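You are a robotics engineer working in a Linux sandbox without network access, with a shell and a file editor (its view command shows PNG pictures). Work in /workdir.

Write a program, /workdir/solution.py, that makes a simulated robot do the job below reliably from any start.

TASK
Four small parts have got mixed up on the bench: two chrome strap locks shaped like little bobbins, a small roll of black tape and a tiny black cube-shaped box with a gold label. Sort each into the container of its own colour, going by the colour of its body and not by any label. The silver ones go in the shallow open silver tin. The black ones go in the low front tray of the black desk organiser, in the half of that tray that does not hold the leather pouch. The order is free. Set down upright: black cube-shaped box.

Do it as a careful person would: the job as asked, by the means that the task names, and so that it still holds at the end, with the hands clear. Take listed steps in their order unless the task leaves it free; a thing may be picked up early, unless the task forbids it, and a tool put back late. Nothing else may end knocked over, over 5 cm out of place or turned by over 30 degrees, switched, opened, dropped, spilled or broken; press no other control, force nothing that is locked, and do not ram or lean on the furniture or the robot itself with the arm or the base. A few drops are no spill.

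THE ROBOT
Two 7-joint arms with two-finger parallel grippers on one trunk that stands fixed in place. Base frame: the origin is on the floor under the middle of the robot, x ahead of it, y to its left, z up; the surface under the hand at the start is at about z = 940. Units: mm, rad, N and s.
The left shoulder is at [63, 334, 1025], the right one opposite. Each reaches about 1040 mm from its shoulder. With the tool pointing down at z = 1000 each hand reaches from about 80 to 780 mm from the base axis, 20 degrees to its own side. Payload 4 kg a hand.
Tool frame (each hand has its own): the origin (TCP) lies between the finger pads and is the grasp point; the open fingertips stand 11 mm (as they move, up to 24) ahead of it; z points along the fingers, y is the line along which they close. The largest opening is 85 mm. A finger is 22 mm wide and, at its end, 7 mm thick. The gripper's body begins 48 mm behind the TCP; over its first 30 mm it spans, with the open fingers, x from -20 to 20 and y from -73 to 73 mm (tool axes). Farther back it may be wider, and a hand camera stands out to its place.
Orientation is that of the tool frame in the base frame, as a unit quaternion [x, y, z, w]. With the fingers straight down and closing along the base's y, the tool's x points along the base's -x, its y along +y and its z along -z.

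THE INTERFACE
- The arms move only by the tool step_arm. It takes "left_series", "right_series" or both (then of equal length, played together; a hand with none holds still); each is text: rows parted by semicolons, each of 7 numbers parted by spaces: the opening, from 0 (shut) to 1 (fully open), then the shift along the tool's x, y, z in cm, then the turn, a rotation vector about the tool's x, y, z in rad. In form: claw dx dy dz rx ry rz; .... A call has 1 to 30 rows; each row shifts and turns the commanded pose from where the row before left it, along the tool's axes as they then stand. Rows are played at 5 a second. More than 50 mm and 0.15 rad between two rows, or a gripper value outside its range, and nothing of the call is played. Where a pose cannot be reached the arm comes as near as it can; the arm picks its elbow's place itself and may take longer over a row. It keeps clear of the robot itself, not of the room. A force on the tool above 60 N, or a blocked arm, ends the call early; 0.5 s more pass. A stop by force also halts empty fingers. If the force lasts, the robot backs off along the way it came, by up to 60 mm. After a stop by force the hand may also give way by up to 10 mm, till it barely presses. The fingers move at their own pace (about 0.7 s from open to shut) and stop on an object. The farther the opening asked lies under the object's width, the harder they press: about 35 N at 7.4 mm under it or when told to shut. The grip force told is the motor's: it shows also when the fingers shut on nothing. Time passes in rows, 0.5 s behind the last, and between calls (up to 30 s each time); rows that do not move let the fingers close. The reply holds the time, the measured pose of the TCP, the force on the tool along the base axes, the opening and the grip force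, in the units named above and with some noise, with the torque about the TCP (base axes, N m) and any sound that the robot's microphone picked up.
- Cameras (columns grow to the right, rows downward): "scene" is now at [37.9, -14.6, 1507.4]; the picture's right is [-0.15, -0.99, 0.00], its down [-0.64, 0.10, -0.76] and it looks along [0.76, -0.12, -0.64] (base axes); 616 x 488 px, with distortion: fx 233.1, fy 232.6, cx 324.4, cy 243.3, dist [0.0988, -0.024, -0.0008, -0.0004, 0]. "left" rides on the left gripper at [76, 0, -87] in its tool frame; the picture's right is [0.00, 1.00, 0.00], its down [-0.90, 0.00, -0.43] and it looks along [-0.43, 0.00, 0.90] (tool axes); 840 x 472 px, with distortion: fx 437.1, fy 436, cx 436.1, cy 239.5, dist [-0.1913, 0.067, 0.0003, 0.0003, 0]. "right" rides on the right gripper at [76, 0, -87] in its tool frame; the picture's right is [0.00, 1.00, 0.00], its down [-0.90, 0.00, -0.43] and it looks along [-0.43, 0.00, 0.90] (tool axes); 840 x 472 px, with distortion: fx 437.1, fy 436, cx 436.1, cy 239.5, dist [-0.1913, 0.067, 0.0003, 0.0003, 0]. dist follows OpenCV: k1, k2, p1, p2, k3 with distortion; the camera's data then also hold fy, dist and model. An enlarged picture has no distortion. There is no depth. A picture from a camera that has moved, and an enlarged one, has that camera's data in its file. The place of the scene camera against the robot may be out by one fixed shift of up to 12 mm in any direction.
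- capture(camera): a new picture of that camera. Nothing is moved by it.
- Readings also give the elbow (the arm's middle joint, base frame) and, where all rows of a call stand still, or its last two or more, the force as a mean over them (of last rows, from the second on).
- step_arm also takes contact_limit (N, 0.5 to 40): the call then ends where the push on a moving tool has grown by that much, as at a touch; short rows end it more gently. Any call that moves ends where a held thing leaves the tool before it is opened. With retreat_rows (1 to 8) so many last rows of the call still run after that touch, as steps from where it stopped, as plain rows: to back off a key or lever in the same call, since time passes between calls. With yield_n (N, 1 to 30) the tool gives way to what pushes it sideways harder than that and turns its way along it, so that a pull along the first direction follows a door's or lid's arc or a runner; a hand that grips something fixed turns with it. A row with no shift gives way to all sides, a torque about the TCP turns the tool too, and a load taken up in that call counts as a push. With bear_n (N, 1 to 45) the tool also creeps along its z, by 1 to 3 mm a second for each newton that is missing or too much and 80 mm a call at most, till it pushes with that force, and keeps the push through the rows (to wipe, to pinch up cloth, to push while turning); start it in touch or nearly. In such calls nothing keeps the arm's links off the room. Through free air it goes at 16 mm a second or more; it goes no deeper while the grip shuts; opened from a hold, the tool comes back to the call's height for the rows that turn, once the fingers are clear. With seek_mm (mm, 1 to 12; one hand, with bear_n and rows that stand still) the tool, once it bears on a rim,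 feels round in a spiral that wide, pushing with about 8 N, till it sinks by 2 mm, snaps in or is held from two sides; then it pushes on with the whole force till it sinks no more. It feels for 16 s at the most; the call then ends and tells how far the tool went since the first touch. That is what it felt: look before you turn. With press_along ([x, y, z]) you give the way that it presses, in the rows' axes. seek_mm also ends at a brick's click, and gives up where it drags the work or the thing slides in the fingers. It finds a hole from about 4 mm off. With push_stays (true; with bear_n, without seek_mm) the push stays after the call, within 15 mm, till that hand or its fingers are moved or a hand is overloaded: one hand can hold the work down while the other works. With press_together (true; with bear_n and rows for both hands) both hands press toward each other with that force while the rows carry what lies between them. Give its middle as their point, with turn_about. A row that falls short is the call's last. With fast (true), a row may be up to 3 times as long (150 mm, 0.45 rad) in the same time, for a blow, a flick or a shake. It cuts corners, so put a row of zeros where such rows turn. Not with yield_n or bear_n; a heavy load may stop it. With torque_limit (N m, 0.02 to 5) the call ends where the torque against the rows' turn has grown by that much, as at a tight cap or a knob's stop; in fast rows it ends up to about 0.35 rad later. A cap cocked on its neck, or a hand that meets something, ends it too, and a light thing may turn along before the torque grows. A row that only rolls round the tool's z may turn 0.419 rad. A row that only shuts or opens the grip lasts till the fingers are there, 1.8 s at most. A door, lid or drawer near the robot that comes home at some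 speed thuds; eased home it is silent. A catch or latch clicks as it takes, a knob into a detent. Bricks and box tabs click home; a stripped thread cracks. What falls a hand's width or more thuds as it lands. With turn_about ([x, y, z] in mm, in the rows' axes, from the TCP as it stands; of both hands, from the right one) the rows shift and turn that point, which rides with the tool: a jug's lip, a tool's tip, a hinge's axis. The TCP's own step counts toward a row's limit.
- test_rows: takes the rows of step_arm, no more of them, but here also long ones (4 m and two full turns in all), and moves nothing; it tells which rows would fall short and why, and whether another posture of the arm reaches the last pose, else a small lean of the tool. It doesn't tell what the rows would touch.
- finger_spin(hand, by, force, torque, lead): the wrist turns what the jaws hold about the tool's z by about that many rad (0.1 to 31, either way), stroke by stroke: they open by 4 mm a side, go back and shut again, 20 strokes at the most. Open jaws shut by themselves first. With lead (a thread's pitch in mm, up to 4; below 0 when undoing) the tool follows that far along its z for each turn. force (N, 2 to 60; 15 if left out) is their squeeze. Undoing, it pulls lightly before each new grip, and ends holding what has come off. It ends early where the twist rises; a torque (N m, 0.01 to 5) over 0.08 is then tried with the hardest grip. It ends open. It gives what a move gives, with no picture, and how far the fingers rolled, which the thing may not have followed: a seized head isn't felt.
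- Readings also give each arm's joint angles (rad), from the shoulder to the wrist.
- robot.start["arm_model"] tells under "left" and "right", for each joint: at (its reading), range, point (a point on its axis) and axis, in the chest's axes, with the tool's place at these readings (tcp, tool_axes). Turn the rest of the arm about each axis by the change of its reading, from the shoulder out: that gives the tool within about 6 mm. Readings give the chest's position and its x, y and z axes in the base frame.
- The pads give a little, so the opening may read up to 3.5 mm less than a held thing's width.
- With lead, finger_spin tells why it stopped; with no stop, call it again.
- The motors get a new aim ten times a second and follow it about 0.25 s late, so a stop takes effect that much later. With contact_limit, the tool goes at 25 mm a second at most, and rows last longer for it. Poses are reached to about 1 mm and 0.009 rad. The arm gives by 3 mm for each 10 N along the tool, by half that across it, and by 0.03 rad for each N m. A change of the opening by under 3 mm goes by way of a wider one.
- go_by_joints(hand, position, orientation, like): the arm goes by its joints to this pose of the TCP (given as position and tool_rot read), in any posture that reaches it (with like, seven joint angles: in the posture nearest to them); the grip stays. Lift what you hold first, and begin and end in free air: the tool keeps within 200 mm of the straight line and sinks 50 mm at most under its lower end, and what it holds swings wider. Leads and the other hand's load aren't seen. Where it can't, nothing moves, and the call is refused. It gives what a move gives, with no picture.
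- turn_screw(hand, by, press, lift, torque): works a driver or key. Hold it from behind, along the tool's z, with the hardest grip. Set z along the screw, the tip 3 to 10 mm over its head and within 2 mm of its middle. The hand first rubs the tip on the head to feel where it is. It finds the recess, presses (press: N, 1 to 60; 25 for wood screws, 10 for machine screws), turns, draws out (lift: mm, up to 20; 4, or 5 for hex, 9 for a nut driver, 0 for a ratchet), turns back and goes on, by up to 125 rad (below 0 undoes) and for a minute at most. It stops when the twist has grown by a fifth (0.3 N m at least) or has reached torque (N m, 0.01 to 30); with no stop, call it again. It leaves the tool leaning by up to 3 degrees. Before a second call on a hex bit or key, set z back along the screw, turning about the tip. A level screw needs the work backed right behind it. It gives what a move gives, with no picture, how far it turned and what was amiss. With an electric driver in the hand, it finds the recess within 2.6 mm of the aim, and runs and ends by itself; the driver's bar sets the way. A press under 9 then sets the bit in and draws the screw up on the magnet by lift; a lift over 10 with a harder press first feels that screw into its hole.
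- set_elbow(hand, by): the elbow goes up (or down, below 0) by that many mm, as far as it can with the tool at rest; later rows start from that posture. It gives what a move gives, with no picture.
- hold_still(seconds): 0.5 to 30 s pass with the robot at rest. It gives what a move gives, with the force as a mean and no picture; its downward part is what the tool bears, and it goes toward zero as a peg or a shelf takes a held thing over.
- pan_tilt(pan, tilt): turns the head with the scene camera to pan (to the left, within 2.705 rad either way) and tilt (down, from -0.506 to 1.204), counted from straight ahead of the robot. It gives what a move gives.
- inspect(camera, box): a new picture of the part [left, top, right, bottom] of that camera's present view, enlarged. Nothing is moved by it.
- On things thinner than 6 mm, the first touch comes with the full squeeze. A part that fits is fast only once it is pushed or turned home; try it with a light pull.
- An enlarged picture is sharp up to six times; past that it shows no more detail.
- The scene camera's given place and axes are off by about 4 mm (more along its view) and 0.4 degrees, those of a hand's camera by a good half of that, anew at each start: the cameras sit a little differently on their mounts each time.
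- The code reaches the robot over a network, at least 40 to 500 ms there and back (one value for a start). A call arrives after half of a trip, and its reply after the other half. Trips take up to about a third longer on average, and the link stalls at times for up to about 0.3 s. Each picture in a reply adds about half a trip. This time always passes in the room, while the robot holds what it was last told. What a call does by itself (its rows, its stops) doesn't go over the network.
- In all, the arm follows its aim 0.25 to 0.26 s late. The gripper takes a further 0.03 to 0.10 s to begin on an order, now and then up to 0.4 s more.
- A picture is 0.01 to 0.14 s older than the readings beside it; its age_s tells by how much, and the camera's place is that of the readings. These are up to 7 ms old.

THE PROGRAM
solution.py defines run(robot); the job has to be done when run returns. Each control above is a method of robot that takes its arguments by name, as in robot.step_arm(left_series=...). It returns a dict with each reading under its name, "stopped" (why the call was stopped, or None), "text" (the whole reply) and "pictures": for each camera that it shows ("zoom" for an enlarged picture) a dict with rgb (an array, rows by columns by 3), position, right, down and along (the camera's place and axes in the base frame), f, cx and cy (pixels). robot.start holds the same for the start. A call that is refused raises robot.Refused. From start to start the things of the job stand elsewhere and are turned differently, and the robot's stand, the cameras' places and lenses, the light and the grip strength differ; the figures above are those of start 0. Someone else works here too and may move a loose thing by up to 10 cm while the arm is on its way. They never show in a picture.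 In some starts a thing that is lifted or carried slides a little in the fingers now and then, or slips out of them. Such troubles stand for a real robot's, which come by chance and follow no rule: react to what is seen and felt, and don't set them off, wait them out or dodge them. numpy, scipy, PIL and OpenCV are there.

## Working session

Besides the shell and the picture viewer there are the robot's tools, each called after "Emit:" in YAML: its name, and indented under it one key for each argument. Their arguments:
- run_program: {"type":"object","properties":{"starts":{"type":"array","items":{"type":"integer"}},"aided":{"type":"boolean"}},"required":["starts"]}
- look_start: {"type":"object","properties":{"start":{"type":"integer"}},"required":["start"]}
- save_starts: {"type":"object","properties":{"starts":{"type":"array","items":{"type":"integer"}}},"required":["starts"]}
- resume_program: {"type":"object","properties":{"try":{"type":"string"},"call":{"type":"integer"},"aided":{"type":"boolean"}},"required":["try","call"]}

Start 0 reads:
time: 0.0
left_position: [357.2, 117.9, 1159.6]
left_tool_rot: [0.0, 1.0, 0.0, 0.0]
left_contact_force: [0.9, -0.2, 0.4]
left_ft_torque: [0.0, -0.02, -0.03]
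left_gripper_width: 85.2
left_gripper_force: 0.0
left_joint angles: [0.595, 0.124, -0.024, 1.361, 0.003, 1.656, 2.522]
left_elbow: [106.7, 307.7, 1440.3]
right_position: [310.9, -212.0, 1237.1]
right_tool_rot: [0.0, 1.0, 0.0, 0.0]
right_contact_force: [0.6, 0.1, -0.9]
right_ft_torque: [0.0, -0.02, 0.04]
right_gripper_width: 85.3
right_gripper_force: 0.0
right_joint angles: [1.478, -0.122, 0.885, 1.312, 0.099, 1.904, 2.578]
right_elbow: [62.0, -377.7, 1442.3]
chest position: [-0.1, -0.1, 1024.8]
chest axes: [[1.0, 0.0, 0.0], [0.0, 1.0, 0.0], [0.0, 0.0, 1.0]]
head pan, tilt: [-0.155, 0.702]
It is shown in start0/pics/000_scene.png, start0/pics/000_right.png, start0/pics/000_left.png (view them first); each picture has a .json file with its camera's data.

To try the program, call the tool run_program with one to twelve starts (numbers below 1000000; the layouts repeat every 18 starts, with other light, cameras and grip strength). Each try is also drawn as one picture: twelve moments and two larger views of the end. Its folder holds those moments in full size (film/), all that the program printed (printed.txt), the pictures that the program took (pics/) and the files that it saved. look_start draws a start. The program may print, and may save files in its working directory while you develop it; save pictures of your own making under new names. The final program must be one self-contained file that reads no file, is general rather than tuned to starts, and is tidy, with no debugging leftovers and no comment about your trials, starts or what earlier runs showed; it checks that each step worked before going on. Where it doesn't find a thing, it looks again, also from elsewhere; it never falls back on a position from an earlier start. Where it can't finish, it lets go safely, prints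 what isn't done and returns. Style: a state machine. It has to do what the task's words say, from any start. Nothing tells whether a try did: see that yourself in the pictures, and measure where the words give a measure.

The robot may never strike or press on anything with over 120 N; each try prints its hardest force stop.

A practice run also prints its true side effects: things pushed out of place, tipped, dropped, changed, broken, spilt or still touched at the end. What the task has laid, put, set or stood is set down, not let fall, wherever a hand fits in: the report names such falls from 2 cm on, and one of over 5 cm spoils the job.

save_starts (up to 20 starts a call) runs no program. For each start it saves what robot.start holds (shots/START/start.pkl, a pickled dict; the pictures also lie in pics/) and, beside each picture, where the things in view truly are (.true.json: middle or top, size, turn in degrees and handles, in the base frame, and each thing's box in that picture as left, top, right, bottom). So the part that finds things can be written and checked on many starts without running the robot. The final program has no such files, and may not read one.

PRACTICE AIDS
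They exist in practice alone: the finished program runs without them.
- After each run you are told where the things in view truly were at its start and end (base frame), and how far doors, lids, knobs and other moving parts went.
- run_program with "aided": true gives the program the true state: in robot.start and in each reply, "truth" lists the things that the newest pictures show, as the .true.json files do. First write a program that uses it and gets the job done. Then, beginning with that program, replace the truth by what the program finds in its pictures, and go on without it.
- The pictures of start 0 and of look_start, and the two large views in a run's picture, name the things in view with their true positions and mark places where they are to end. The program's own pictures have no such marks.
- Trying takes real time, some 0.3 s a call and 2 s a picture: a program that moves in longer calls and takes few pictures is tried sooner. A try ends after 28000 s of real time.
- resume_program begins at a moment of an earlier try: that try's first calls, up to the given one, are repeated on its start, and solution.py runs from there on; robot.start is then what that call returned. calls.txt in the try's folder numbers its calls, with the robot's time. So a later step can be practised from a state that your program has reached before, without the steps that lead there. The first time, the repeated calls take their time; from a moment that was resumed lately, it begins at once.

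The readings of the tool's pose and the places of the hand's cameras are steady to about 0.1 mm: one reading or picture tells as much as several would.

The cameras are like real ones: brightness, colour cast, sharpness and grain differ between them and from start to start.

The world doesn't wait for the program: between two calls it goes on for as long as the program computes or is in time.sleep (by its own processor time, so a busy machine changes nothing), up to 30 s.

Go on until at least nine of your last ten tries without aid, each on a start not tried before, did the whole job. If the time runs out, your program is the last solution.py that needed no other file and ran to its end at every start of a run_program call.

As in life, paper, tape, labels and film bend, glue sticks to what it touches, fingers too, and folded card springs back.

```bash
cd /workdir; ls -laR . | head -50; cat start0/pics/*.json; nproc; free -g; python3 -c "import numpy, scipy, cv2, PIL, sys; print(sys.version, numpy.__version__, scipy.__version__, cv2.__version__, PIL.__version__)"; pip list 2>/dev/null
```

```text
.:
total 16
drwxr-xr-x  4 agent agent 4096 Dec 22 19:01 .
drwxr-xr-x 22 root  root  4096 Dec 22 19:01 ..
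drwxr-xr-x  2 agent agent 4096 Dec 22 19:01 pics
drwxr-xr-x  3 agent agent 4096 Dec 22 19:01 start0

./pics:
total 8
drwxr-xr-x 2 agent agent 4096 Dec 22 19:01 .
drwxr-xr-x 4 agent agent 4096 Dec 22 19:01 ..

./start0:
total 12
drwxr-xr-x 3 agent agent 4096 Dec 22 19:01 .
drwxr-xr-x 4 agent agent 4096 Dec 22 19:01 ..
drwxr-xr-x 2 agent agent 4096 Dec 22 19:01 pics

./start0/pics:
total 1448
drwxr-xr-x 2 agent agent   4096 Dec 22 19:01 .
drwxr-xr-x 3 agent agent   4096 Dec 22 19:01 ..
-rw-r--r-- 1 agent agent    270 Jan  1  1970 000_left.json
-rw-r--r-- 1 agent agent 558502 Jan  1  1970 000_left.png
-rw-r--r-- 1 agent agent    271 Jan  1  1970 000_right.json
-rw-r--r-- 1 agent agent 462658 Jan  1  1970 000_right.png
-rw-r--r-- 1 agent agent    275 Jan  1  1970 000_scene.json
-rw-r--r-- 1 agent agent 436863 Jan  1  1970 000_scene.png
{"position": [281.7, 117.4, 1247.5], "right": [0.0006, 1.0, 0.0004], "down": [0.9032, -0.0006, 0.4292], "along": [0.4292, 0.0002, -0.9032], "f": 437.1, "cx": 436.1, "cy": 239.5, "fy": 436.0, "dist": [-0.1913, 0.067, 0.0003, 0.0003, 0], "model": "radial", "age_s": 0.043}{"position": [235.2, -212.2, 1323.5], "right": [0.0004, 1.0, 0.0007], "down": [0.9032, -0.0006, 0.4293], "along": [0.4293, 0.0005, -0.9032], "f": 437.1, "cx": 436.1, "cy": 239.5, "fy": 436.0, "dist": [-0.1913, 0.067, 0.0003, 0.0003, 0], "model": "radial", "age_s": 0.046}{"position": [37.9, -14.6, 1507.4], "right": [-0.1541, -0.9881, 0.0], "down": [-0.6371, 0.0994, -0.7643], "along": [0.7552, -0.1178, -0.6448], "f": 233.1, "cx": 324.4, "cy": 243.3, "fy": 232.6, "dist": [0.0988, -0.024, -0.0008, -0.0004, 0], "model": "radial", "age_s": 0.026}2
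               total        used        free      shared  buff/cache   available
Mem:               3           0           3           0           0           3
Swap:              0           0           0
3.13.15 (main, Aug  5 2026, 12:25:43) [GCC 15.3.0] 2.3.5 1.16.1 4.12.0 12.3.0
```

View /workdir/start0/pics/000_scene.png

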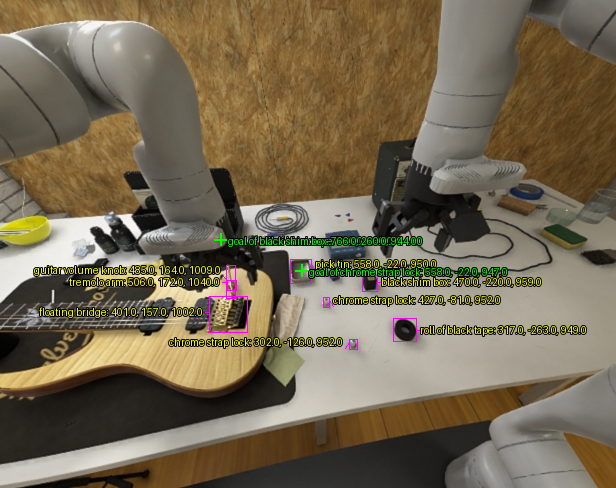

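View /workdir/start0/pics/000_right.png

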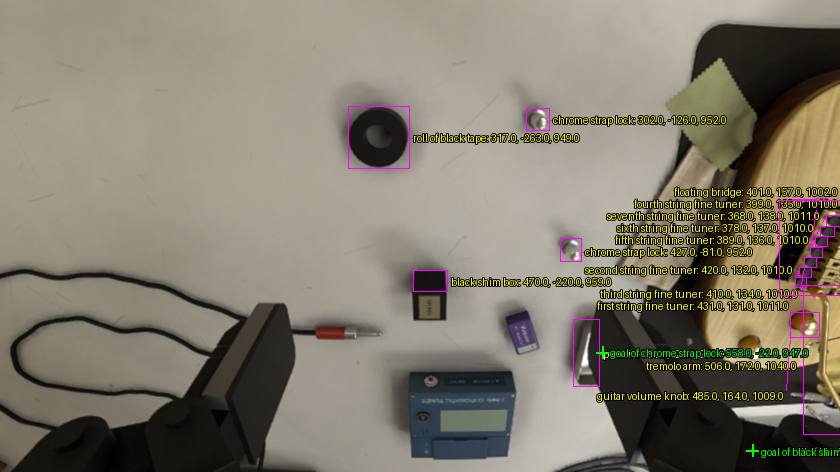

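View /workdir/start0/pics/000_left.png

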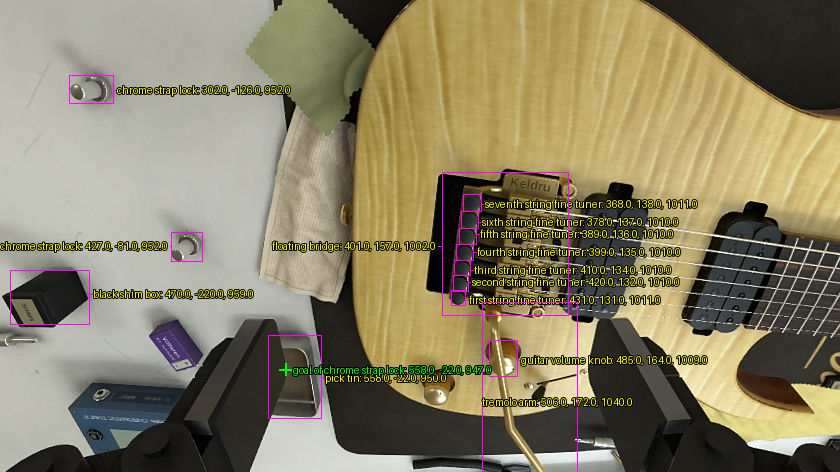

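Emit:
save_starts:
  starts: [0,1,2,3,4,5,6,7,8,9,10,11,12,13,14,15,16,17]

```text
shots/0: start.pkl, pics/000_scene.true.json, pics/000_right.true.json, pics/000_left.true.json
shots/1: start.pkl, pics/000_scene.true.json, pics/000_right.true.json, pics/000_left.true.json
shots/2: start.pkl, pics/000_scene.true.json, pics/000_right.true.json, pics/000_left.true.json
shots/3: start.pkl, pics/000_scene.true.json, pics/000_right.true.json, pics/000_left.true.json
shots/4: start.pkl, pics/000_scene.true.json, pics/000_right.true.json, pics/000_left.true.json
shots/5: start.pkl, pics/000_scene.true.json, pics/000_right.true.json, pics/000_left.true.json
shots/6: start.pkl, pics/000_scene.true.json, pics/000_right.true.json, pics/000_left.true.json
shots/7: start.pkl, pics/000_scene.true.json, pics/000_right.true.json, pics/000_left.true.json
shots/8: start.pkl, pics/000_scene.true.json, pics/000_right.true.json, pics/000_left.true.json
shots/9: start.pkl, pics/000_scene.true.json, pics/000_right.true.json, pics/000_left.true.json
shots/10: start.pkl, pics/000_scene.true.json, pics/000_right.true.json, pics/000_left.true.json
shots/11: start.pkl, pics/000_scene.true.json, pics/000_right.true.json, pics/000_left.true.json
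shots/12: start.pkl, pics/000_scene.true.json, pics/000_right.true.json, pics/000_left.true.json
shots/13: start.pkl, pics/000_scene.true.json, pics/000_right.true.json, pics/000_left.true.json
shots/14: start.pkl, pics/000_scene.true.json, pics/000_right.true.json, pics/000_left.true.json
shots/15: start.pkl, pics/000_scene.true.json, pics/000_right.true.json, pics/000_left.true.json
shots/16: start.pkl, pics/000_scene.true.json, pics/000_right.true.json, pics/000_left.true.json
shots/17: start.pkl, pics/000_scene.true.json, pics/000_right.true.json, pics/000_left.true.json
```

Emit:
look_start:
  start: 1

```text
time: 0.0
left_position: [457.8, 42.9, 1159.7]
left_tool_rot: [0.0, 1.0, 0.0, 0.0]
left_contact_force: [-1.3, 0.0, -0.2]
left_ft_torque: [0.0, 0.01, -0.01]
left_gripper_width: 85.2
left_gripper_force: 0.0
left_joint angles: [0.572, 0.454, -0.098, 0.908, 0.044, 1.78, 2.491]
left_elbow: [215.9, 232.3, 1403.3]
right_position: [330.3, -319.6, 1211.7]
right_tool_rot: [0.0, 1.0, 0.0, 0.0]
right_contact_force: [-0.7, -0.4, -0.4]
right_ft_torque: [0.01, 0.0, 0.03]
right_gripper_width: 84.9
right_gripper_force: 0.1
right_joint angles: [1.728, -0.428, 1.011, 1.429, 0.384, 1.923, 2.522]
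right_elbow: [93.1, -494.3, 1409.1]
chest position: [0.2, -0.2, 1024.7]
chest axes: [[1.0, 0.0, 0.0], [0.0, 1.0, 0.0], [0.0, 0.0, 1.0]]
head pan, tilt: [-0.175, 0.902]
pictures: runs/002_start1/pics/000_scene.png, runs/002_start1/pics/000_right.png, runs/002_start1/pics/000_left.png
```

```bash
cd /workdir; ls shots/0 shots/0/pics; cat shots/0/pics/000_scene.true.json; echo; cat shots/0/pics/000_right.true.json; python3 -c "
import pickle
d=pickle.load(open('shots/0/start.pkl','rb'))
for k,v in d.items():
    if k=='pictures':
        for c,p in v.items(): print(c,{a:(b if a!='rgb' else b.shape) for a,b in p.items()})
    else: print(k,repr(v))
"
```

```text
shots/0:
pics
start.pkl

shots/0/pics:
000_left.json
000_left.png
000_left.true.json
000_right.json
000_right.png
000_right.true.json
000_scene.json
000_scene.png
000_scene.true.json
{"time_s": 0.0, "things": [{"name": "chrome strap lock", "centre": [302.0, -126.0, 952.0], "size": [18.0, 18.0, 24.0], "yaw": -149.0, "tilt": 0, "foot_top_z": [940.0, 964.0], "box": [349, 339, 357, 349]}, {"name": "pick tin", "centre": [558.0, -22.0, 950.0], "size": [85.0, 60.0, 20.0], "yaw": -1.0, "tilt": 0, "foot_top_z": [940.0, 960.0], "box": [290, 259, 311, 283]}, {"name": "chrome strap lock", "centre": [427.0, -81.0, 952.0], "size": [18.0, 18.0, 24.0], "yaw": 67.0, "tilt": 0, "foot_top_z": [940.0, 964.0], "box": [323, 297, 329, 307]}, {"name": "roll of black tape", "centre": [317.0, -263.0, 949.0], "size": [50.0, 50.0, 18.0], "yaw": 43.0, "tilt": 0, "foot_top_z": [940.0, 958.0], "box": [393, 318, 416, 341]}, {"name": "organiser front tray", "top": [766.0, 260.0, 944.0], "size": [56.0, 130.0], "yaw": 0.0}, {"name": "black shim box", "centre": [470.0, -220.0, 959.0], "size": [32.0, 32.0, 38.0], "yaw": 0.0, "tilt": 0, "foot_top_z": [940.0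, 978.0], "box": [362, 275, 377, 291]}, {"name": "seventh string fine tuner", "centre": [368.0, 138.0, 1011.0], "handles": [[368.0, 138.0, 1012.0]], "moves": "turns", "axis": [0.01, 0.13, -0.99], "pivot": [368.0, 140.0, 996.0], "now": -0.0, "shut_open": [-900.0, 900.0]}, {"name": "sixth string fine tuner", "centre": [378.0, 137.0, 1010.0], "handles": [[378.0, 137.0, 1011.0]], "moves": "turns", "axis": [0.01, 0.13, -0.99], "pivot": [378.0, 139.0, 996.0], "now": -0.0, "shut_open": [-900.0, 900.0]}, {"name": "fifth string fine tuner", "centre": [389.0, 136.0, 1010.0], "handles": [[389.0, 136.0, 1011.0]], "moves": "turns", "axis": [0.01, 0.13, -0.99], "pivot": [389.0, 138.0, 996.0], "now": -0.0, "shut_open": [-900.0, 900.0]}, {"name": "fourth string fine tuner", "centre": [399.0, 135.0, 1010.0], "handles": [[399.0, 135.0, 1011.0]], "moves": "turns", "axis": [0.01, 0.13, -0.99], "pivot": [399.0, 137.0, 995.0], "now": -0.0, "shut_open": [-900.0, 900.0]}, {"name": "third string fine tuner", "centre": [410.0, 134.0, 1010.0], "handles": [[410.0, 134.0, 1011.0]], "moves": "turns", "axis": [0.01, 0.13, -0.99], "pivot": [410.0, 136.0, 995.0], "now": -0.0, "shut_open": [-900.0, 900.0]}, {"name": "second string fine tuner", "centre": [420.0, 132.0, 1010.0], "handles": [[420.0, 132.0, 1011.0]], "moves": "turns", "axis": [0.01, 0.13, -0.99], "pivot": [420.0, 134.0, 995.0], "now": -0.0, "shut_open": [-900.0, 900.0]}, {"name": "first string fine tuner", "centre": [431.0, 131.0, 1011.0], "handles": [[431.0, 131.0, 1011.0]], "moves": "turns", "axis": [0.01, 0.13, -0.99], "pivot": [431.0, 133.0, 995.0], "now": -0.0, "shut_open": [-900.0, 900.0]}, {"name": "floating bridge", "centre": [401.0, 157.0, 1002.0], "moves": "turns", "axis": [-0.99, 0.11, 0.0], "pivot": [404.0, 189.0, 1004.0], "now":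 0.0, "shut_open": [0.0, 11.0], "box": [209, 296, 247, 332]}, {"name": "tremolo arm", "centre": [506.0, 172.0, 1040.0], "handles": [[560.0, 197.0, 1057.0]], "moves": "turns", "axis": [-0.01, -0.13, 0.99], "pivot": [443.0, 156.0, 998.0], "now": 0.1, "shut_open": [0.0, -100.0], "box": [226, 265, 235, 298]}, {"name": "guitar volume knob", "centre": [485.0, 164.0, 1009.0], "handles": [[485.0, 164.0, 1010.0]], "moves": "turns", "axis": [0.01, 0.13, -0.99], "pivot": [485.0, 165.0, 1000.0], "now": 0.0, "shut_open": [0.0, 300.0], "box": [227, 280, 236, 290]}]}
{"time_s": 0.0, "things": [{"name": "chrome strap lock", "centre": [302.0, -126.0, 952.0], "size": [18.0, 18.0, 24.0], "yaw": -149.0, "tilt": 0, "foot_top_z": [940.0, 964.0], "box": [526, 108, 549, 130]}, {"name": "pick tin", "centre": [558.0, -22.0, 950.0], "size": [85.0, 60.0, 20.0], "yaw": -1.0, "tilt": 0, "foot_top_z": [940.0, 960.0], "box": [573, 319, 599, 386]}, {"name": "chrome strap lock", "centre": [427.0, -81.0, 952.0], "size": [18.0, 18.0, 24.0], "yaw": 67.0, "tilt": 0, "foot_top_z": [940.0, 964.0], "box": [560, 238, 581, 261]}, {"name": "roll of black tape", "centre": [317.0, -263.0, 949.0], "size": [50.0, 50.0, 18.0], "yaw": 43.0, "tilt": 0, "foot_top_z": [940.0, 958.0], "box": [348, 106, 409, 168]}, {"name": "organiser front tray", "top": [766.0, 260.0, 944.0], "size": [56.0, 130.0], "yaw": 0.0}, {"name": "black shim box", "centre": [470.0, -220.0, 959.0], "size": [32.0, 32.0, 38.0], "yaw": 0.0, "tilt": 0, "foot_top_z": [940.0, 978.0], "box": [413, 270, 447, 291]}, {"name": "seventh string fine tuner", "centre": [368.0, 138.0, 1011.0], "handles": [[368.0, 138.0, 1012.0]], "moves": "turns", "axis": [0.01, 0.13, -0.99], "pivot": [368.0, 140.0, 996.0], "now": -0.0, "shut_open": [-900.0, 900.0], "box": [826, 215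, 840, 226]}, {"name": "sixth string fine tuner", "centre": [378.0, 137.0, 1010.0], "handles": [[378.0, 137.0, 1011.0]], "moves": "turns", "axis": [0.01, 0.13, -0.99], "pivot": [378.0, 139.0, 996.0], "now": -0.0, "shut_open": [-900.0, 900.0], "box": [820, 226, 834, 236]}, {"name": "fifth string fine tuner", "centre": [389.0, 136.0, 1010.0], "handles": [[389.0, 136.0, 1011.0]], "moves": "turns", "axis": [0.01, 0.13, -0.99], "pivot": [389.0, 138.0, 996.0], "now": -0.0, "shut_open": [-900.0, 900.0], "box": [815, 236, 827, 246]}, {"name": "fourth string fine tuner", "centre": [399.0, 135.0, 1010.0], "handles": [[399.0, 135.0, 1011.0]], "moves": "turns", "axis": [0.01, 0.13, -0.99], "pivot": [399.0, 137.0, 995.0], "now": -0.0, "shut_open": [-900.0, 900.0], "box": [810, 247, 822, 257]}, {"name": "third string fine tuner", "centre": [410.0, 134.0, 1010.0], "handles": [[410.0, 134.0, 1011.0]], "moves": "turns", "axis": [0.01, 0.13, -0.99], "pivot": [410.0, 136.0, 995.0], "now": -0.0, "shut_open": [-900.0, 900.0], "box": [804, 257, 816, 267]}, {"name": "second string fine tuner", "centre": [420.0, 132.0, 1010.0], "handles": [[420.0, 132.0, 1011.0]], "moves": "turns", "axis": [0.01, 0.13, -0.99], "pivot": [420.0, 134.0, 995.0], "now": -0.0, "shut_open": [-900.0, 900.0], "box": [799, 267, 811, 277]}, {"name": "first string fine tuner", "centre": [431.0, 131.0, 1011.0], "handles": [[431.0, 131.0, 1011.0]], "moves": "turns", "axis": [0.01, 0.13, -0.99], "pivot": [431.0, 133.0, 995.0], "now": -0.0, "shut_open": [-900.0, 900.0], "box": [795, 277, 806, 287]}, {"name": "floating bridge", "centre": [401.0, 157.0, 1002.0], "moves": "turns", "axis": [-0.99, 0.11, 0.0], "pivot": [404.0, 189.0, 1004.0], "now": 0.0, "shut_open": [0.0, 11.0], "box": [779, 200, 876, 295]}, {"name": "tremolo arm",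 "centre": [506.0, 172.0, 1040.0], "handles": [[560.0, 197.0, 1057.0]], "moves": "turns", "axis": [-0.01, -0.13, 0.99], "pivot": [443.0, 156.0, 998.0], "now": 0.1, "shut_open": [0.0, -100.0], "box": [803, 285, 860, 434]}, {"name": "guitar volume knob", "centre": [485.0, 164.0, 1009.0], "handles": [[485.0, 164.0, 1010.0]], "moves": "turns", "axis": [0.01, 0.13, -0.99], "pivot": [485.0, 165.0, 1000.0], "now": 0.0, "shut_open": [0.0, 300.0], "box": [790, 312, 819, 337]}]}stopped None
text 'time: 0.0\nleft_position: [357.2, 117.9, 1159.6]\nleft_tool_rot: [0.0, 1.0, 0.0, 0.0]\nleft_contact_force: [0.9, -0.2, 0.4]\nleft_ft_torque: [0.0, -0.02, -0.03]\nleft_gripper_width: 85.2\nleft_gripper_force: 0.0\nleft_joint angles: [0.595, 0.124, -0.024, 1.361, 0.003, 1.656, 2.522]\nleft_elbow: [106.7, 307.7, 1440.3]\nright_position: [310.9, -212.0, 1237.1]\nright_tool_rot: [0.0, 1.0, 0.0, 0.0]\nright_contact_force: [0.6, 0.1, -0.9]\nright_ft_torque: [0.0, -0.02, 0.04]\nright_gripper_width: 85.3\nright_gripper_force: 0.0\nright_joint angles: [1.478, -0.122, 0.885, 1.312, 0.099, 1.904, 2.578]\nright_elbow: [62.0, -377.7, 1442.3]\nchest position: [-0.1, -0.1, 1024.8]\nchest axes: [[1.0, 0.0, 0.0], [0.0, 1.0, 0.0], [0.0, 0.0, 1.0]]\nhead pan, tilt: [-0.155, 0.702]'
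time 0.0
left_position [357.2, 117.9, 1159.6]
left_tool_rot [0.0, 1.0, 0.0, 0.0]
left_contact_force [0.9, -0.2, 0.4]
left_ft_torque [0.0, -0.02, -0.03]
left_gripper_width 85.2
left_gripper_force 0.0
left_joint angles [0.595, 0.124, -0.024, 1.361, 0.003, 1.656, 2.522]
left_elbow [106.7, 307.7, 1440.3]
right_position [310.9, -212.0, 1237.1]
right_tool_rot [0.0, 1.0, 0.0, 0.0]
right_contact_force [0.6, 0.1, -0.9]
right_ft_torque [0.0, -0.02, 0.04]
right_gripper_width 85.3
right_gripper_force 0.0
right_joint angles [1.478, -0.122, 0.885, 1.312, 0.099, 1.904, 2.578]
right_elbow [62.0, -377.7, 1442.3]
chest position [-0.1, -0.1, 1024.8]
chest axes [[1.0, 0.0, 0.0], [0.0, 1.0, 0.0], [0.0, 0.0, 1.0]]
head pan, tilt [-0.155, 0.702]
scene {'position': array([  37.9,  -14.6, 1507.4]), 'right': array([-0.1541, -0.9881,  0.    ]), 'down': array([-0.6371,  0.0994, -0.7643]), 'along': array([ 0.7552, -0.1178, -0.6448]), 'f': 233.1, 'cx': 324.4, 'cy': 243.3, 'fy': 232.6, 'dist': array([ 0.0988, -0.024 , -0.0008, -0.0004,  0.    ]), 'model': 'radial', 'age_s': 0.026, 'rgb': (488, 616, 3)}
right {'position': array([ 235.2, -212.2, 1323.5]), 'right': array([4.e-04, 1.e+00, 7.e-04]), 'down': array([ 9.032e-01, -6.000e-04,  4.293e-01]), 'along': array([ 4.293e-01,  5.000e-04, -9.032e-01]), 'f': 437.1, 'cx': 436.1, 'cy': 239.5, 'fy': 436.0, 'dist': array([-0.1913,  0.067 ,  0.0003,  0.0003,  0.    ]), 'model': 'radial', 'age_s': 0.046, 'rgb': (472, 840, 3)}
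left {'position': array([ 281.7,  117.4, 1247.5]), 'right': array([6.e-04, 1.e+00, 4.e-04]), 'down': array([ 9.032e-01, -6.000e-04,  4.292e-01]), 'along': array([ 4.292e-01,  2.000e-04, -9.032e-01]), 'f': 437.1, 'cx': 436.1, 'cy': 239.5, 'fy': 436.0, 'dist': array([-0.1913,  0.067 ,  0.0003,  0.0003,  0.    ]), 'model': 'radial', 'age_s': 0.043, 'rgb': (472, 840, 3)}
arm_model {'left': {'at': [0.59481, 0.12444, -0.02513, 1.36118, 0.00314, 1.65597, 2.52218], 'range': [[-3.05433, 3.05433], [-2.19911, 2.19911], [-3.05433, 3.05433], [0.03491, 2.53073], [-3.05433, 3.05433], [-2.04204, 2.04204], [-3.05433, 3.05433]], 'point': [[60.0, 330.0, -128.4], [63.0, 334.5, 0.0], [88.2, 325.1, 208.8], [106.1, 305.3, 417.5], [271.5, 179.5, 435.3], [357.4, 118.1, 444.3], [357.3, 117.9, 276.8]], 'axis': [[0.0, 0.0, -1.0], [0.5604, 0.8282, 0.0], [0.1028, -0.0696, 0.9923], [0.5808, 0.814, -0.0031], [0.8112, -0.5785, 0.0851], [0.5806, 0.8142, 0.0], [0.0, 0.0, -1.0]], 'slides': [False, False, False, False, False, False, False], 'tcp': [357.2, 117.9, 134.8], 'tool_axes': [[-1.0, 0.0001, 0.0], [0.0001, 1.0, 0.0], [0.0, 0.0, -1.0]]}, 'right': {'at': [1.47829, -0.12165, 0.88523, 1.31284, 0.09931, 1.90433, 2.5775], 'range': [[-3.05433, 3.05433], [-2.19911, 2.19911], [-3.05433, 3.05433], [0.03491, 2.53073], [-3.05433, 3.05433], [-2.04204, 2.04204], [-3.05433, 3.05433]], 'point': [[60.0, -330.0, -128.4], [65.4, -330.5, 0.0], [69.3, -356.5, 208.8], [63.4, -376.6, 418.3], [226.3, -266.1, 487.1], [310.8, -212.4, 521.8], [310.7, -212.3, 354.3]], 'axis': [[0.0, 0.0, 1.0], [-0.9957, 0.0924, 0.0], [0.0112, 0.1208, -0.9926], [-0.5595, 0.8235, 0.0939], [-0.7985, -0.5051, -0.3275], [-0.5347, 0.8451, 0.0002], [0.0, -0.0003, 1.0]], 'slides': [False, False, False, False, False, False, False], 'tcp': [310.7, -212.2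, 212.3], 'tool_axes': [[-1.0, 0.0, 0.0], [0.0, 1.0, 0.0003], [0.0, 0.0003, -1.0]]}}
```

View /workdir/runs/002_start1/pics/000_scene.png

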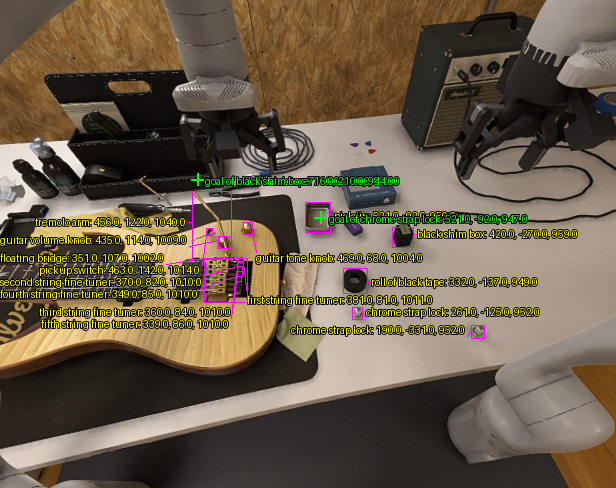

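```bash
cd /workdir; cat > tab.py <<'E'
import json,pickle,sys
import numpy as np
for s in map(int,sys.argv[1:]):
    d=pickle.load(open(f'shots/{s}/start.pkl','rb'))
    T={}
    for c in ('scene','left','right'):
        for t in json.load(open(f'shots/{s}/pics/000_{c}.true.json'))['things']:
            if 'tuner' in t['name'] or 'knob' in t['name'] or 'switch' in t['name']: continue
            k=(t['name'],tuple(t.get('centre',t.get('top'))))
            T[k]=t
    print('start',s,'L',d['left_position'],'R',d['right_position'],'head',d['head pan, tilt'],'f',d['pictures']['scene']['f'],d['pictures']['left']['f'],d['pictures']['right']['f'],d['pictures']['scene']['position'])
    for k in sorted(T): print('    ',k[0],k[1],T[k].get('size'),T[k].get('yaw'),T[k].get('tilt'),T[k].get('handles',''))
E
python3 tab.py $(seq 0 17)
python3 -c "
from PIL import Image
for g in range(3):
    W=Image.new('RGB',(616*3,488*2))
    for i in range(6):
        W.paste(Image.open(f'shots/{g*6+i}/pics/000_scene.png'),(616*(i%3),488*(i//3)))
    W.save(f'/tmp/sheet{g}.png')
"
```

```text
start 0 L [357.2, 117.9, 1159.6] R [310.9, -212.0, 1237.1] head [-0.155, 0.702] f 233.1 437.1 437.1 [  37.9  -14.6 1507.4]
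     black shim box (470.0, -220.0, 959.0) [32.0, 32.0, 38.0] 0.0 0 
     chrome strap lock (302.0, -126.0, 952.0) [18.0, 18.0, 24.0] -149.0 0 
     chrome strap lock (427.0, -81.0, 952.0) [18.0, 18.0, 24.0] 67.0 0 
     floating bridge (401.0, 157.0, 1002.0) None None None 
     organiser front tray (766.0, 260.0, 944.0) [56.0, 130.0] 0.0 None 
     pick tin (558.0, -22.0, 950.0) [85.0, 60.0, 20.0] -1.0 0 
     roll of black tape (317.0, -263.0, 949.0) [50.0, 50.0, 18.0] 43.0 0 
     tremolo arm (506.0, 172.0, 1040.0) None None None [[560.0, 197.0, 1057.0]]
start 1 L [457.8, 42.9, 1159.7] R [330.3, -319.6, 1211.7] head [-0.175, 0.902] f 299.5 437.1 437.1 [  26.4  -14.6 1489.3]
     black shim box (420.0, -270.0, 959.0) [32.0, 32.0, 38.0] 0.0 0 
     chrome strap lock (190.0, -331.0, 952.0) [18.0, 18.0, 24.0] 22.0 0 
     chrome strap lock (261.0, -125.0, 952.0) [18.0, 18.0, 24.0] -92.0 0 
     floating bridge (351.0, 107.0, 1002.0) None None None 
     organiser front tray (716.0, 210.0, 944.0) [56.0, 130.0] 0.0 None 
     pick tin (521.0, -92.0, 950.0) [85.0, 60.0, 20.0] 169.0 0 
     roll of black tape (332.0, -137.0, 949.0) [50.0, 50.0, 18.0] 100.0 0 
     tremolo arm (456.0, 122.0, 1040.0) None None None [[510.0, 147.0, 1057.0]]
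start 2 L [458.9, 27.9, 1159.9] R [368.8, -274.7, 1205.5] head [-0.232, 0.826] f 306.4 437.1 437.1 [  30.   -20.4 1495.9]
     black shim box (470.0, -270.0, 959.0) [32.0, 32.0, 38.0] 0.0 0 
     chrome strap lock (336.0, -294.0, 952.0) [18.0, 18.0, 24.0] -134.0 0 
     chrome strap lock (344.0, -217.0, 952.0) [18.0, 18.0, 24.0] 41.0 0 
     organiser front tray (766.0, 210.0, 944.0) [56.0, 130.0] 0.0 None 
     pick tin (711.0, -129.0, 950.0) [85.0, 60.0, 20.0] -175.0 0 
     roll of black tape (274.0, -268.0, 949.0) [50.0, 50.0, 18.0] 111.0 0 
     tremolo arm (506.0, 122.0, 1040.0) None None None [[560.0, 147.0, 1057.0]]
start 3 L [460.1, 9.3, 1183.0] R [433.7, -400.4, 1159.8] head [-0.239, 0.787] f 275.2 437.1 437.1 [  32.1  -21.4 1499.4]
     black shim box (470.0, -270.0, 959.0) [32.0, 32.0, 38.0] 0.0 0 
     chrome strap lock (299.0, -390.0, 952.0) [18.0, 18.0, 24.0] 159.0 0 
     chrome strap lock (540.0, -88.0, 952.0) [18.0, 18.0, 24.0] 22.0 0 
     organiser front tray (766.0, 210.0, 944.0) [56.0, 130.0] 0.0 None 
     pick tin (643.0, -93.0, 950.0) [85.0, 60.0, 20.0] -10.0 0 
     roll of black tape (377.0, -339.0, 949.0) [50.0, 50.0, 18.0] -17.0 0 
     tremolo arm (506.0, 122.0, 1040.0) None None None [[560.0, 147.0, 1057.0]]
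start 4 L [375.4, 24.7, 1226.4] R [422.5, -342.1, 1159.7] head [0.11, 0.871] f 240.2 437.1 437.1 [  29.     9.5 1491.9]
     black shim box (420.0, -270.0, 959.0) [32.0, 32.0, 38.0] 0.0 0 
     black shim box lid (420.0, -270.0, 981.0) [32.0, 32.0, 6.0] 0.0 0 
     chrome strap lock (327.0, -174.0, 952.0) [18.0, 18.0, 24.0] -146.0 0 
     chrome strap lock (353.0, -263.0, 952.0) [18.0, 18.0, 24.0] -78.0 0 
     organiser front tray (716.0, 210.0, 944.0) [56.0, 130.0] 0.0 None 
     pick tin (644.0, -96.0, 950.0) [85.0, 60.0, 20.0] -28.0 0 
     red lead plug (480.0, -358.0, 947.0) [14.0, 14.0, 74.0] 0.0 90 
     roll of black tape (255.0, -118.0, 949.0) [50.0, 50.0, 18.0] 37.0 0 
     tremolo arm (456.0, 122.0, 1040.0) None None None [[510.0, 147.0, 1057.0]]
start 5 L [367.3, 82.1, 1159.7] R [314.0, -207.3, 1224.2] head [-0.19, 0.841] f 278.3 437.1 437.1 [  29.9  -16.5 1494.5]
     black shim box (420.0, -220.0, 959.0) [32.0, 32.0, 38.0] 0.0 0 
     chrome strap lock (337.0, -290.0, 952.0) [18.0, 18.0, 24.0] 140.0 0 
     chrome strap lock (495.0, -188.0, 952.0) [18.0, 18.0, 24.0] -95.0 0 
     floating bridge (351.0, 157.0, 1002.0) None None None 
     organiser front tray (716.0, 260.0, 944.0) [56.0, 130.0] 0.0 None 
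     pick tin (655.0, -64.0, 950.0) [85.0, 60.0, 20.0] -1.0 0 
     roll of black tape (232.0, -307.0, 949.0) [50.0, 50.0, 18.0] 30.0 0 
     tremolo arm (456.0, 172.0, 1040.0) None None None [[510.0, 197.0, 1057.0]]
start 6 L [358.7, 113.1, 1159.7] R [334.0, -172.7, 1188.1] head [0.162, 0.798] f 305.1 437.1 437.1 [  32.8   14.5 1498.3]
     black shim box (520.0, -220.0, 959.0) [32.0, 32.0, 38.0] 0.0 0 
     chrome strap lock (381.0, -58.0, 952.0) [18.0, 18.0, 24.0] 82.0 0 
     chrome strap lock (463.0, -182.0, 952.0) [18.0, 18.0, 24.0] 125.0 0 
     floating bridge (451.0, 157.0, 1002.0) None None None 
     pale green cloth (342.0, 41.0, 949.0) None None None 
     pick tin (723.0, -59.0, 950.0) [85.0, 60.0, 20.0] 34.0 0 
     roll of black tape (338.0, -144.0, 949.0) [50.0, 50.0, 18.0] 162.0 0 
     strap button (443.0, 58.0, 966.0) None None None 
start 7 L [456.2, 57.1, 1159.5] R [377.5, -390.7, 1159.5] head [-0.115, 0.819] f 228.1 437.1 437.1 [  32.2  -10.2 1496.6]
     black shim box (470.0, -270.0, 959.0) [32.0, 32.0, 38.0] 0.0 0 
     chrome strap lock (314.0, -318.0, 952.0) [18.0, 18.0, 24.0] -79.0 0 
     chrome strap lock (413.0, -178.0, 952.0) [18.0, 18.0, 24.0] 159.0 0 
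     floating bridge (401.0, 107.0, 1002.0) None None None 
     organiser front tray (766.0, 210.0, 944.0) [56.0, 130.0] 0.0 None 
     pick tin (590.0, -85.0, 950.0) [85.0, 60.0, 20.0] 104.0 0 
     roll of black tape (229.0, -239.0, 949.0) [50.0, 50.0, 18.0] 58.0 0 
     tremolo arm (506.0, 122.0, 1040.0) None None None [[560.0, 147.0, 1057.0]]
start 8 L [372.3, 54.3, 1159.4] R [311.9, -210.3, 1235.7] head [0.101, 0.974] f 262.8 437.1 437.1 [  22.3    7.9 1483.5]
     black shim box (420.0, -220.0, 959.0) [32.0, 32.0, 38.0] 0.0 0 
     chrome strap lock (383.0, -267.0, 952.0) [18.0, 18.0, 24.0] -19.0 0 
     chrome strap lock (388.0, -70.0, 952.0) [18.0, 18.0, 24.0] -158.0 0 
     floating bridge (351.0, 157.0, 1002.0) None None None 
     organiser front tray (716.0, 260.0, 944.0) [56.0, 130.0] 0.0 None 
     pick tin (570.0, -40.0, 950.0) [85.0, 60.0, 20.0] 90.0 0 
     roll of black tape (186.0, -184.0, 949.0) [50.0, 50.0, 18.0] -85.0 0 
     tremolo arm (456.0, 172.0, 1040.0) None None None [[510.0, 197.0, 1057.0]]
start 9 L [371.3, 60.5, 1159.7] R [373.2, -268.5, 1201.1] head [-0.194, 0.993] f 291.4 437.1 437.1 [  19.9  -14.9 1482. ]
     black shim box (420.0, -220.0, 959.0) [32.0, 32.0, 38.0] 0.0 0 
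     chrome strap lock (287.0, -179.0, 952.0) [18.0, 18.0, 24.0] 143.0 0 
     chrome strap lock (301.0, -363.0, 952.0) [18.0, 18.0, 24.0] -50.0 0 
     floating bridge (351.0, 157.0, 1002.0) None None None 
     organiser front tray (716.0, 260.0, 944.0) [56.0, 130.0] 0.0 None 
     pick tin (355.0, -91.0, 950.0) [85.0, 60.0, 20.0] 28.0 0 
     roll of black tape (215.0, -171.0, 949.0) [50.0, 50.0, 18.0] 2.0 0 
     tremolo arm (456.0, 172.0, 1040.0) None None None [[510.0, 197.0, 1057.0]]
start 10 L [349.2, 140.3, 1159.6] R [325.9, -187.7, 1222.6] head [0.019, 0.81] f 280.6 437.1 437.1 [  33.2    1.7 1497.2]
     black shim box (470.0, -170.0, 959.0) [32.0, 32.0, 38.0] 0.0 0 
     chrome strap lock (234.0, -140.0, 952.0) [18.0, 18.0, 24.0] 171.0 0 
     chrome strap lock (556.0, -17.0, 952.0) [18.0, 18.0, 24.0] -10.0 0 
     floating bridge (401.0, 207.0, 1002.0) None None None 
     organiser front tray (766.0, 310.0, 944.0) [56.0, 130.0] 0.0 None 
     pick tin (706.0, 11.0, 950.0) [85.0, 60.0, 20.0] 54.0 0 
     roll of black tape (316.0, -222.0, 949.0) [50.0, 50.0, 18.0] 147.0 0 
     strap button (393.0, 108.0, 966.0) None None None 
     tremolo arm (506.0, 222.0, 1040.0) None None None [[560.0, 247.0, 1057.0]]
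start 11 L [369.4, 71.0, 1159.7] R [318.5, -200.2, 1230.2] head [-0.093, 0.822] f 291.9 437.1 437.1 [  32.2   -8.2 1496.2]
     black shim box (470.0, -220.0, 959.0) [32.0, 32.0, 38.0] 0.0 0 
     chrome strap lock (271.0, -205.0, 952.0) [18.0, 18.0, 24.0] 16.0 0 
     chrome strap lock (577.0, -47.0, 952.0) [18.0, 18.0, 24.0] 122.0 0 
     floating bridge (401.0, 157.0, 1002.0) None None None 
     organiser front tray (766.0, 260.0, 944.0) [56.0, 130.0] 0.0 None 
     pick tin (658.0, -55.0, 950.0) [85.0, 60.0, 20.0] 63.0 0 
     roll of black tape (260.0, -92.0, 949.0) [50.0, 50.0, 18.0] -12.0 0 
     strap button (393.0, 58.0, 966.0) None None None 
     tremolo arm (506.0, 172.0, 1040.0) None None None [[560.0, 197.0, 1057.0]]
start 12 L [369.9, 69.0, 1159.6] R [385.4, -251.6, 1159.5] head [0.094, 0.747] f 246.5 437.1 437.1 [  36.4    8.7 1503. ]
     black shim box (520.0, -220.0, 959.0) [32.0, 32.0, 38.0] 0.0 0 
     chrome strap lock (302.0, -96.0, 952.0) [18.0, 18.0, 24.0] 20.0 0 
     chrome strap lock (366.0, -86.0, 952.0) [18.0, 18.0, 24.0] 25.0 0 
     floating bridge (451.0, 157.0, 1002.0) None None None 
     pale green cloth (342.0, 41.0, 949.0) None None None 
     pick tin (699.0, -64.0, 950.0) [85.0, 60.0, 20.0] 11.0 0 
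     roll of black tape (300.0, -181.0, 949.0) [50.0, 50.0, 18.0] -89.0 0 
     strap button (443.0, 58.0, 966.0) None None None 
     strap button screw (443.0, 56.0, 965.0) None None None 
start 13 L [342.8, 155.1, 1210.2] R [402.1, -223.0, 1159.7] head [-0.026, 0.754] f 229.4 437.1 437.1 [  36.3   -2.4 1502.4]
     black shim box (470.0, -170.0, 959.0) [32.0, 32.0, 38.0] 0.0 0 
     black shim box lid (470.0, -170.0, 981.0) [32.0, 32.0, 6.0] 0.0 0 
     chrome strap lock (430.0, -177.0, 952.0) [18.0, 18.0, 24.0] -104.0 0 
     chrome strap lock (508.0, 34.0, 952.0) [18.0, 18.0, 24.0] 116.0 0 
     floating bridge (401.0, 207.0, 1002.0) None None None 
     organiser front tray (766.0, 310.0, 944.0) [56.0, 130.0] 0.0 None 
     pick tin (692.0, -1.0, 950.0) [85.0, 60.0, 20.0] -42.0 0 
     roll of black tape (318.0, -187.0, 949.0) [50.0, 50.0, 18.0] -64.0 0 
     tremolo arm (506.0, 222.0, 1040.0) None None None [[560.0, 247.0, 1057.0]]
start 14 L [359.4, 110.8, 1159.5] R [308.1, -215.7, 1206.4] head [0.147, 0.906] f 227.4 437.1 437.1 [  26.5   12.2 1489. ]
     black shim box (470.0, -220.0, 959.0) [32.0, 32.0, 38.0] 0.0 0 
     chrome strap lock (195.0, -139.0, 952.0) [18.0, 18.0, 24.0] -59.0 0 
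     chrome strap lock (403.0, -239.0, 952.0) [18.0, 18.0, 24.0] -163.0 0 
     floating bridge (401.0, 157.0, 1002.0) None None None 
     organiser front tray (766.0, 260.0, 944.0) [56.0, 130.0] 0.0 None 
     pick tin (663.0, -77.0, 950.0) [85.0, 60.0, 20.0] 0.0 0 
     roll of black tape (373.0, -96.0, 949.0) [50.0, 50.0, 18.0] -141.0 0 
     tremolo arm (506.0, 172.0, 1040.0) None None None [[560.0, 197.0, 1057.0]]
start 15 L [458.9, 26.2, 1159.8] R [303.9, -221.7, 1215.0] head [-0.234, 0.866] f 289.1 437.1 437.1 [  27.6  -20.  1492.3]
     black shim box (520.0, -270.0, 959.0) [32.0, 32.0, 38.0] 0.0 0 
     chrome strap lock (439.0, -156.0, 952.0) [18.0, 18.0, 24.0] 11.0 0 
     chrome strap lock (471.0, -299.0, 952.0) [18.0, 18.0, 24.0] -176.0 0 
     floating bridge (451.0, 107.0, 1002.0) None None None 
     organiser front tray (816.0, 210.0, 944.0) [56.0, 130.0] 0.0 None 
     pick tin (818.0, -269.0, 950.0) [85.0, 60.0, 20.0] 103.0 0 
     roll of black tape (355.0, -359.0, 949.0) [50.0, 50.0, 18.0] 20.0 0 
     tremolo arm (556.0, 122.0, 1040.0) None None None [[610.0, 147.0, 1057.0]]
start 16 L [371.7, 58.5, 1180.6] R [379.3, -259.8, 1159.7] head [0.051, 0.89] f 240.8 437.1 437.1 [  28.3    4.3 1490.3]
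     black shim box (520.0, -220.0, 959.0) [32.0, 32.0, 38.0] 0.0 0 
     chrome strap lock (346.0, -187.0, 952.0) [18.0, 18.0, 24.0] 35.0 0 
     chrome strap lock (388.0, -321.0, 952.0) [18.0, 18.0, 24.0] 41.0 0 
     floating bridge (451.0, 157.0, 1002.0) None None None 
     organiser front tray (816.0, 260.0, 944.0) [56.0, 130.0] 0.0 None 
     pick tin (828.0, -145.0, 950.0) [85.0, 60.0, 20.0] -82.0 0 
     roll of black tape (298.0, -110.0, 949.0) [50.0, 50.0, 18.0] -92.0 0 
     strap button (443.0, 58.0, 966.0) None None None 
     strap button screw (443.0, 56.0, 965.0) None None None 
start 17 L [369.7, 70.1, 1159.7] R [311.0, -211.8, 1241.7] head [-0.155, 0.745] f 228.3 437.1 437.1 [  35.7  -14.4 1503.2]
     black shim box (470.0, -220.0, 959.0) [32.0, 32.0, 38.0] 0.0 0 
     chrome strap lock (333.0, -340.0, 952.0) [18.0, 18.0, 24.0] -168.0 0 
     chrome strap lock (547.0, -207.0, 952.0) [18.0, 18.0, 24.0] 13.0 0 
     floating bridge (401.0, 157.0, 1002.0) None None None 
     organiser front tray (766.0, 260.0, 944.0) [56.0, 130.0] 0.0 None 
     pick tin (652.0, -50.0, 950.0) [85.0, 60.0, 20.0] -26.0 0 
     roll of black tape (343.0, -202.0, 949.0) [50.0, 50.0, 18.0] -48.0 0 
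     strap button (393.0, 58.0, 966.0) None None None 
     tremolo arm (506.0, 172.0, 1040.0) None None None [[560.0, 197.0, 1057.0]]
```

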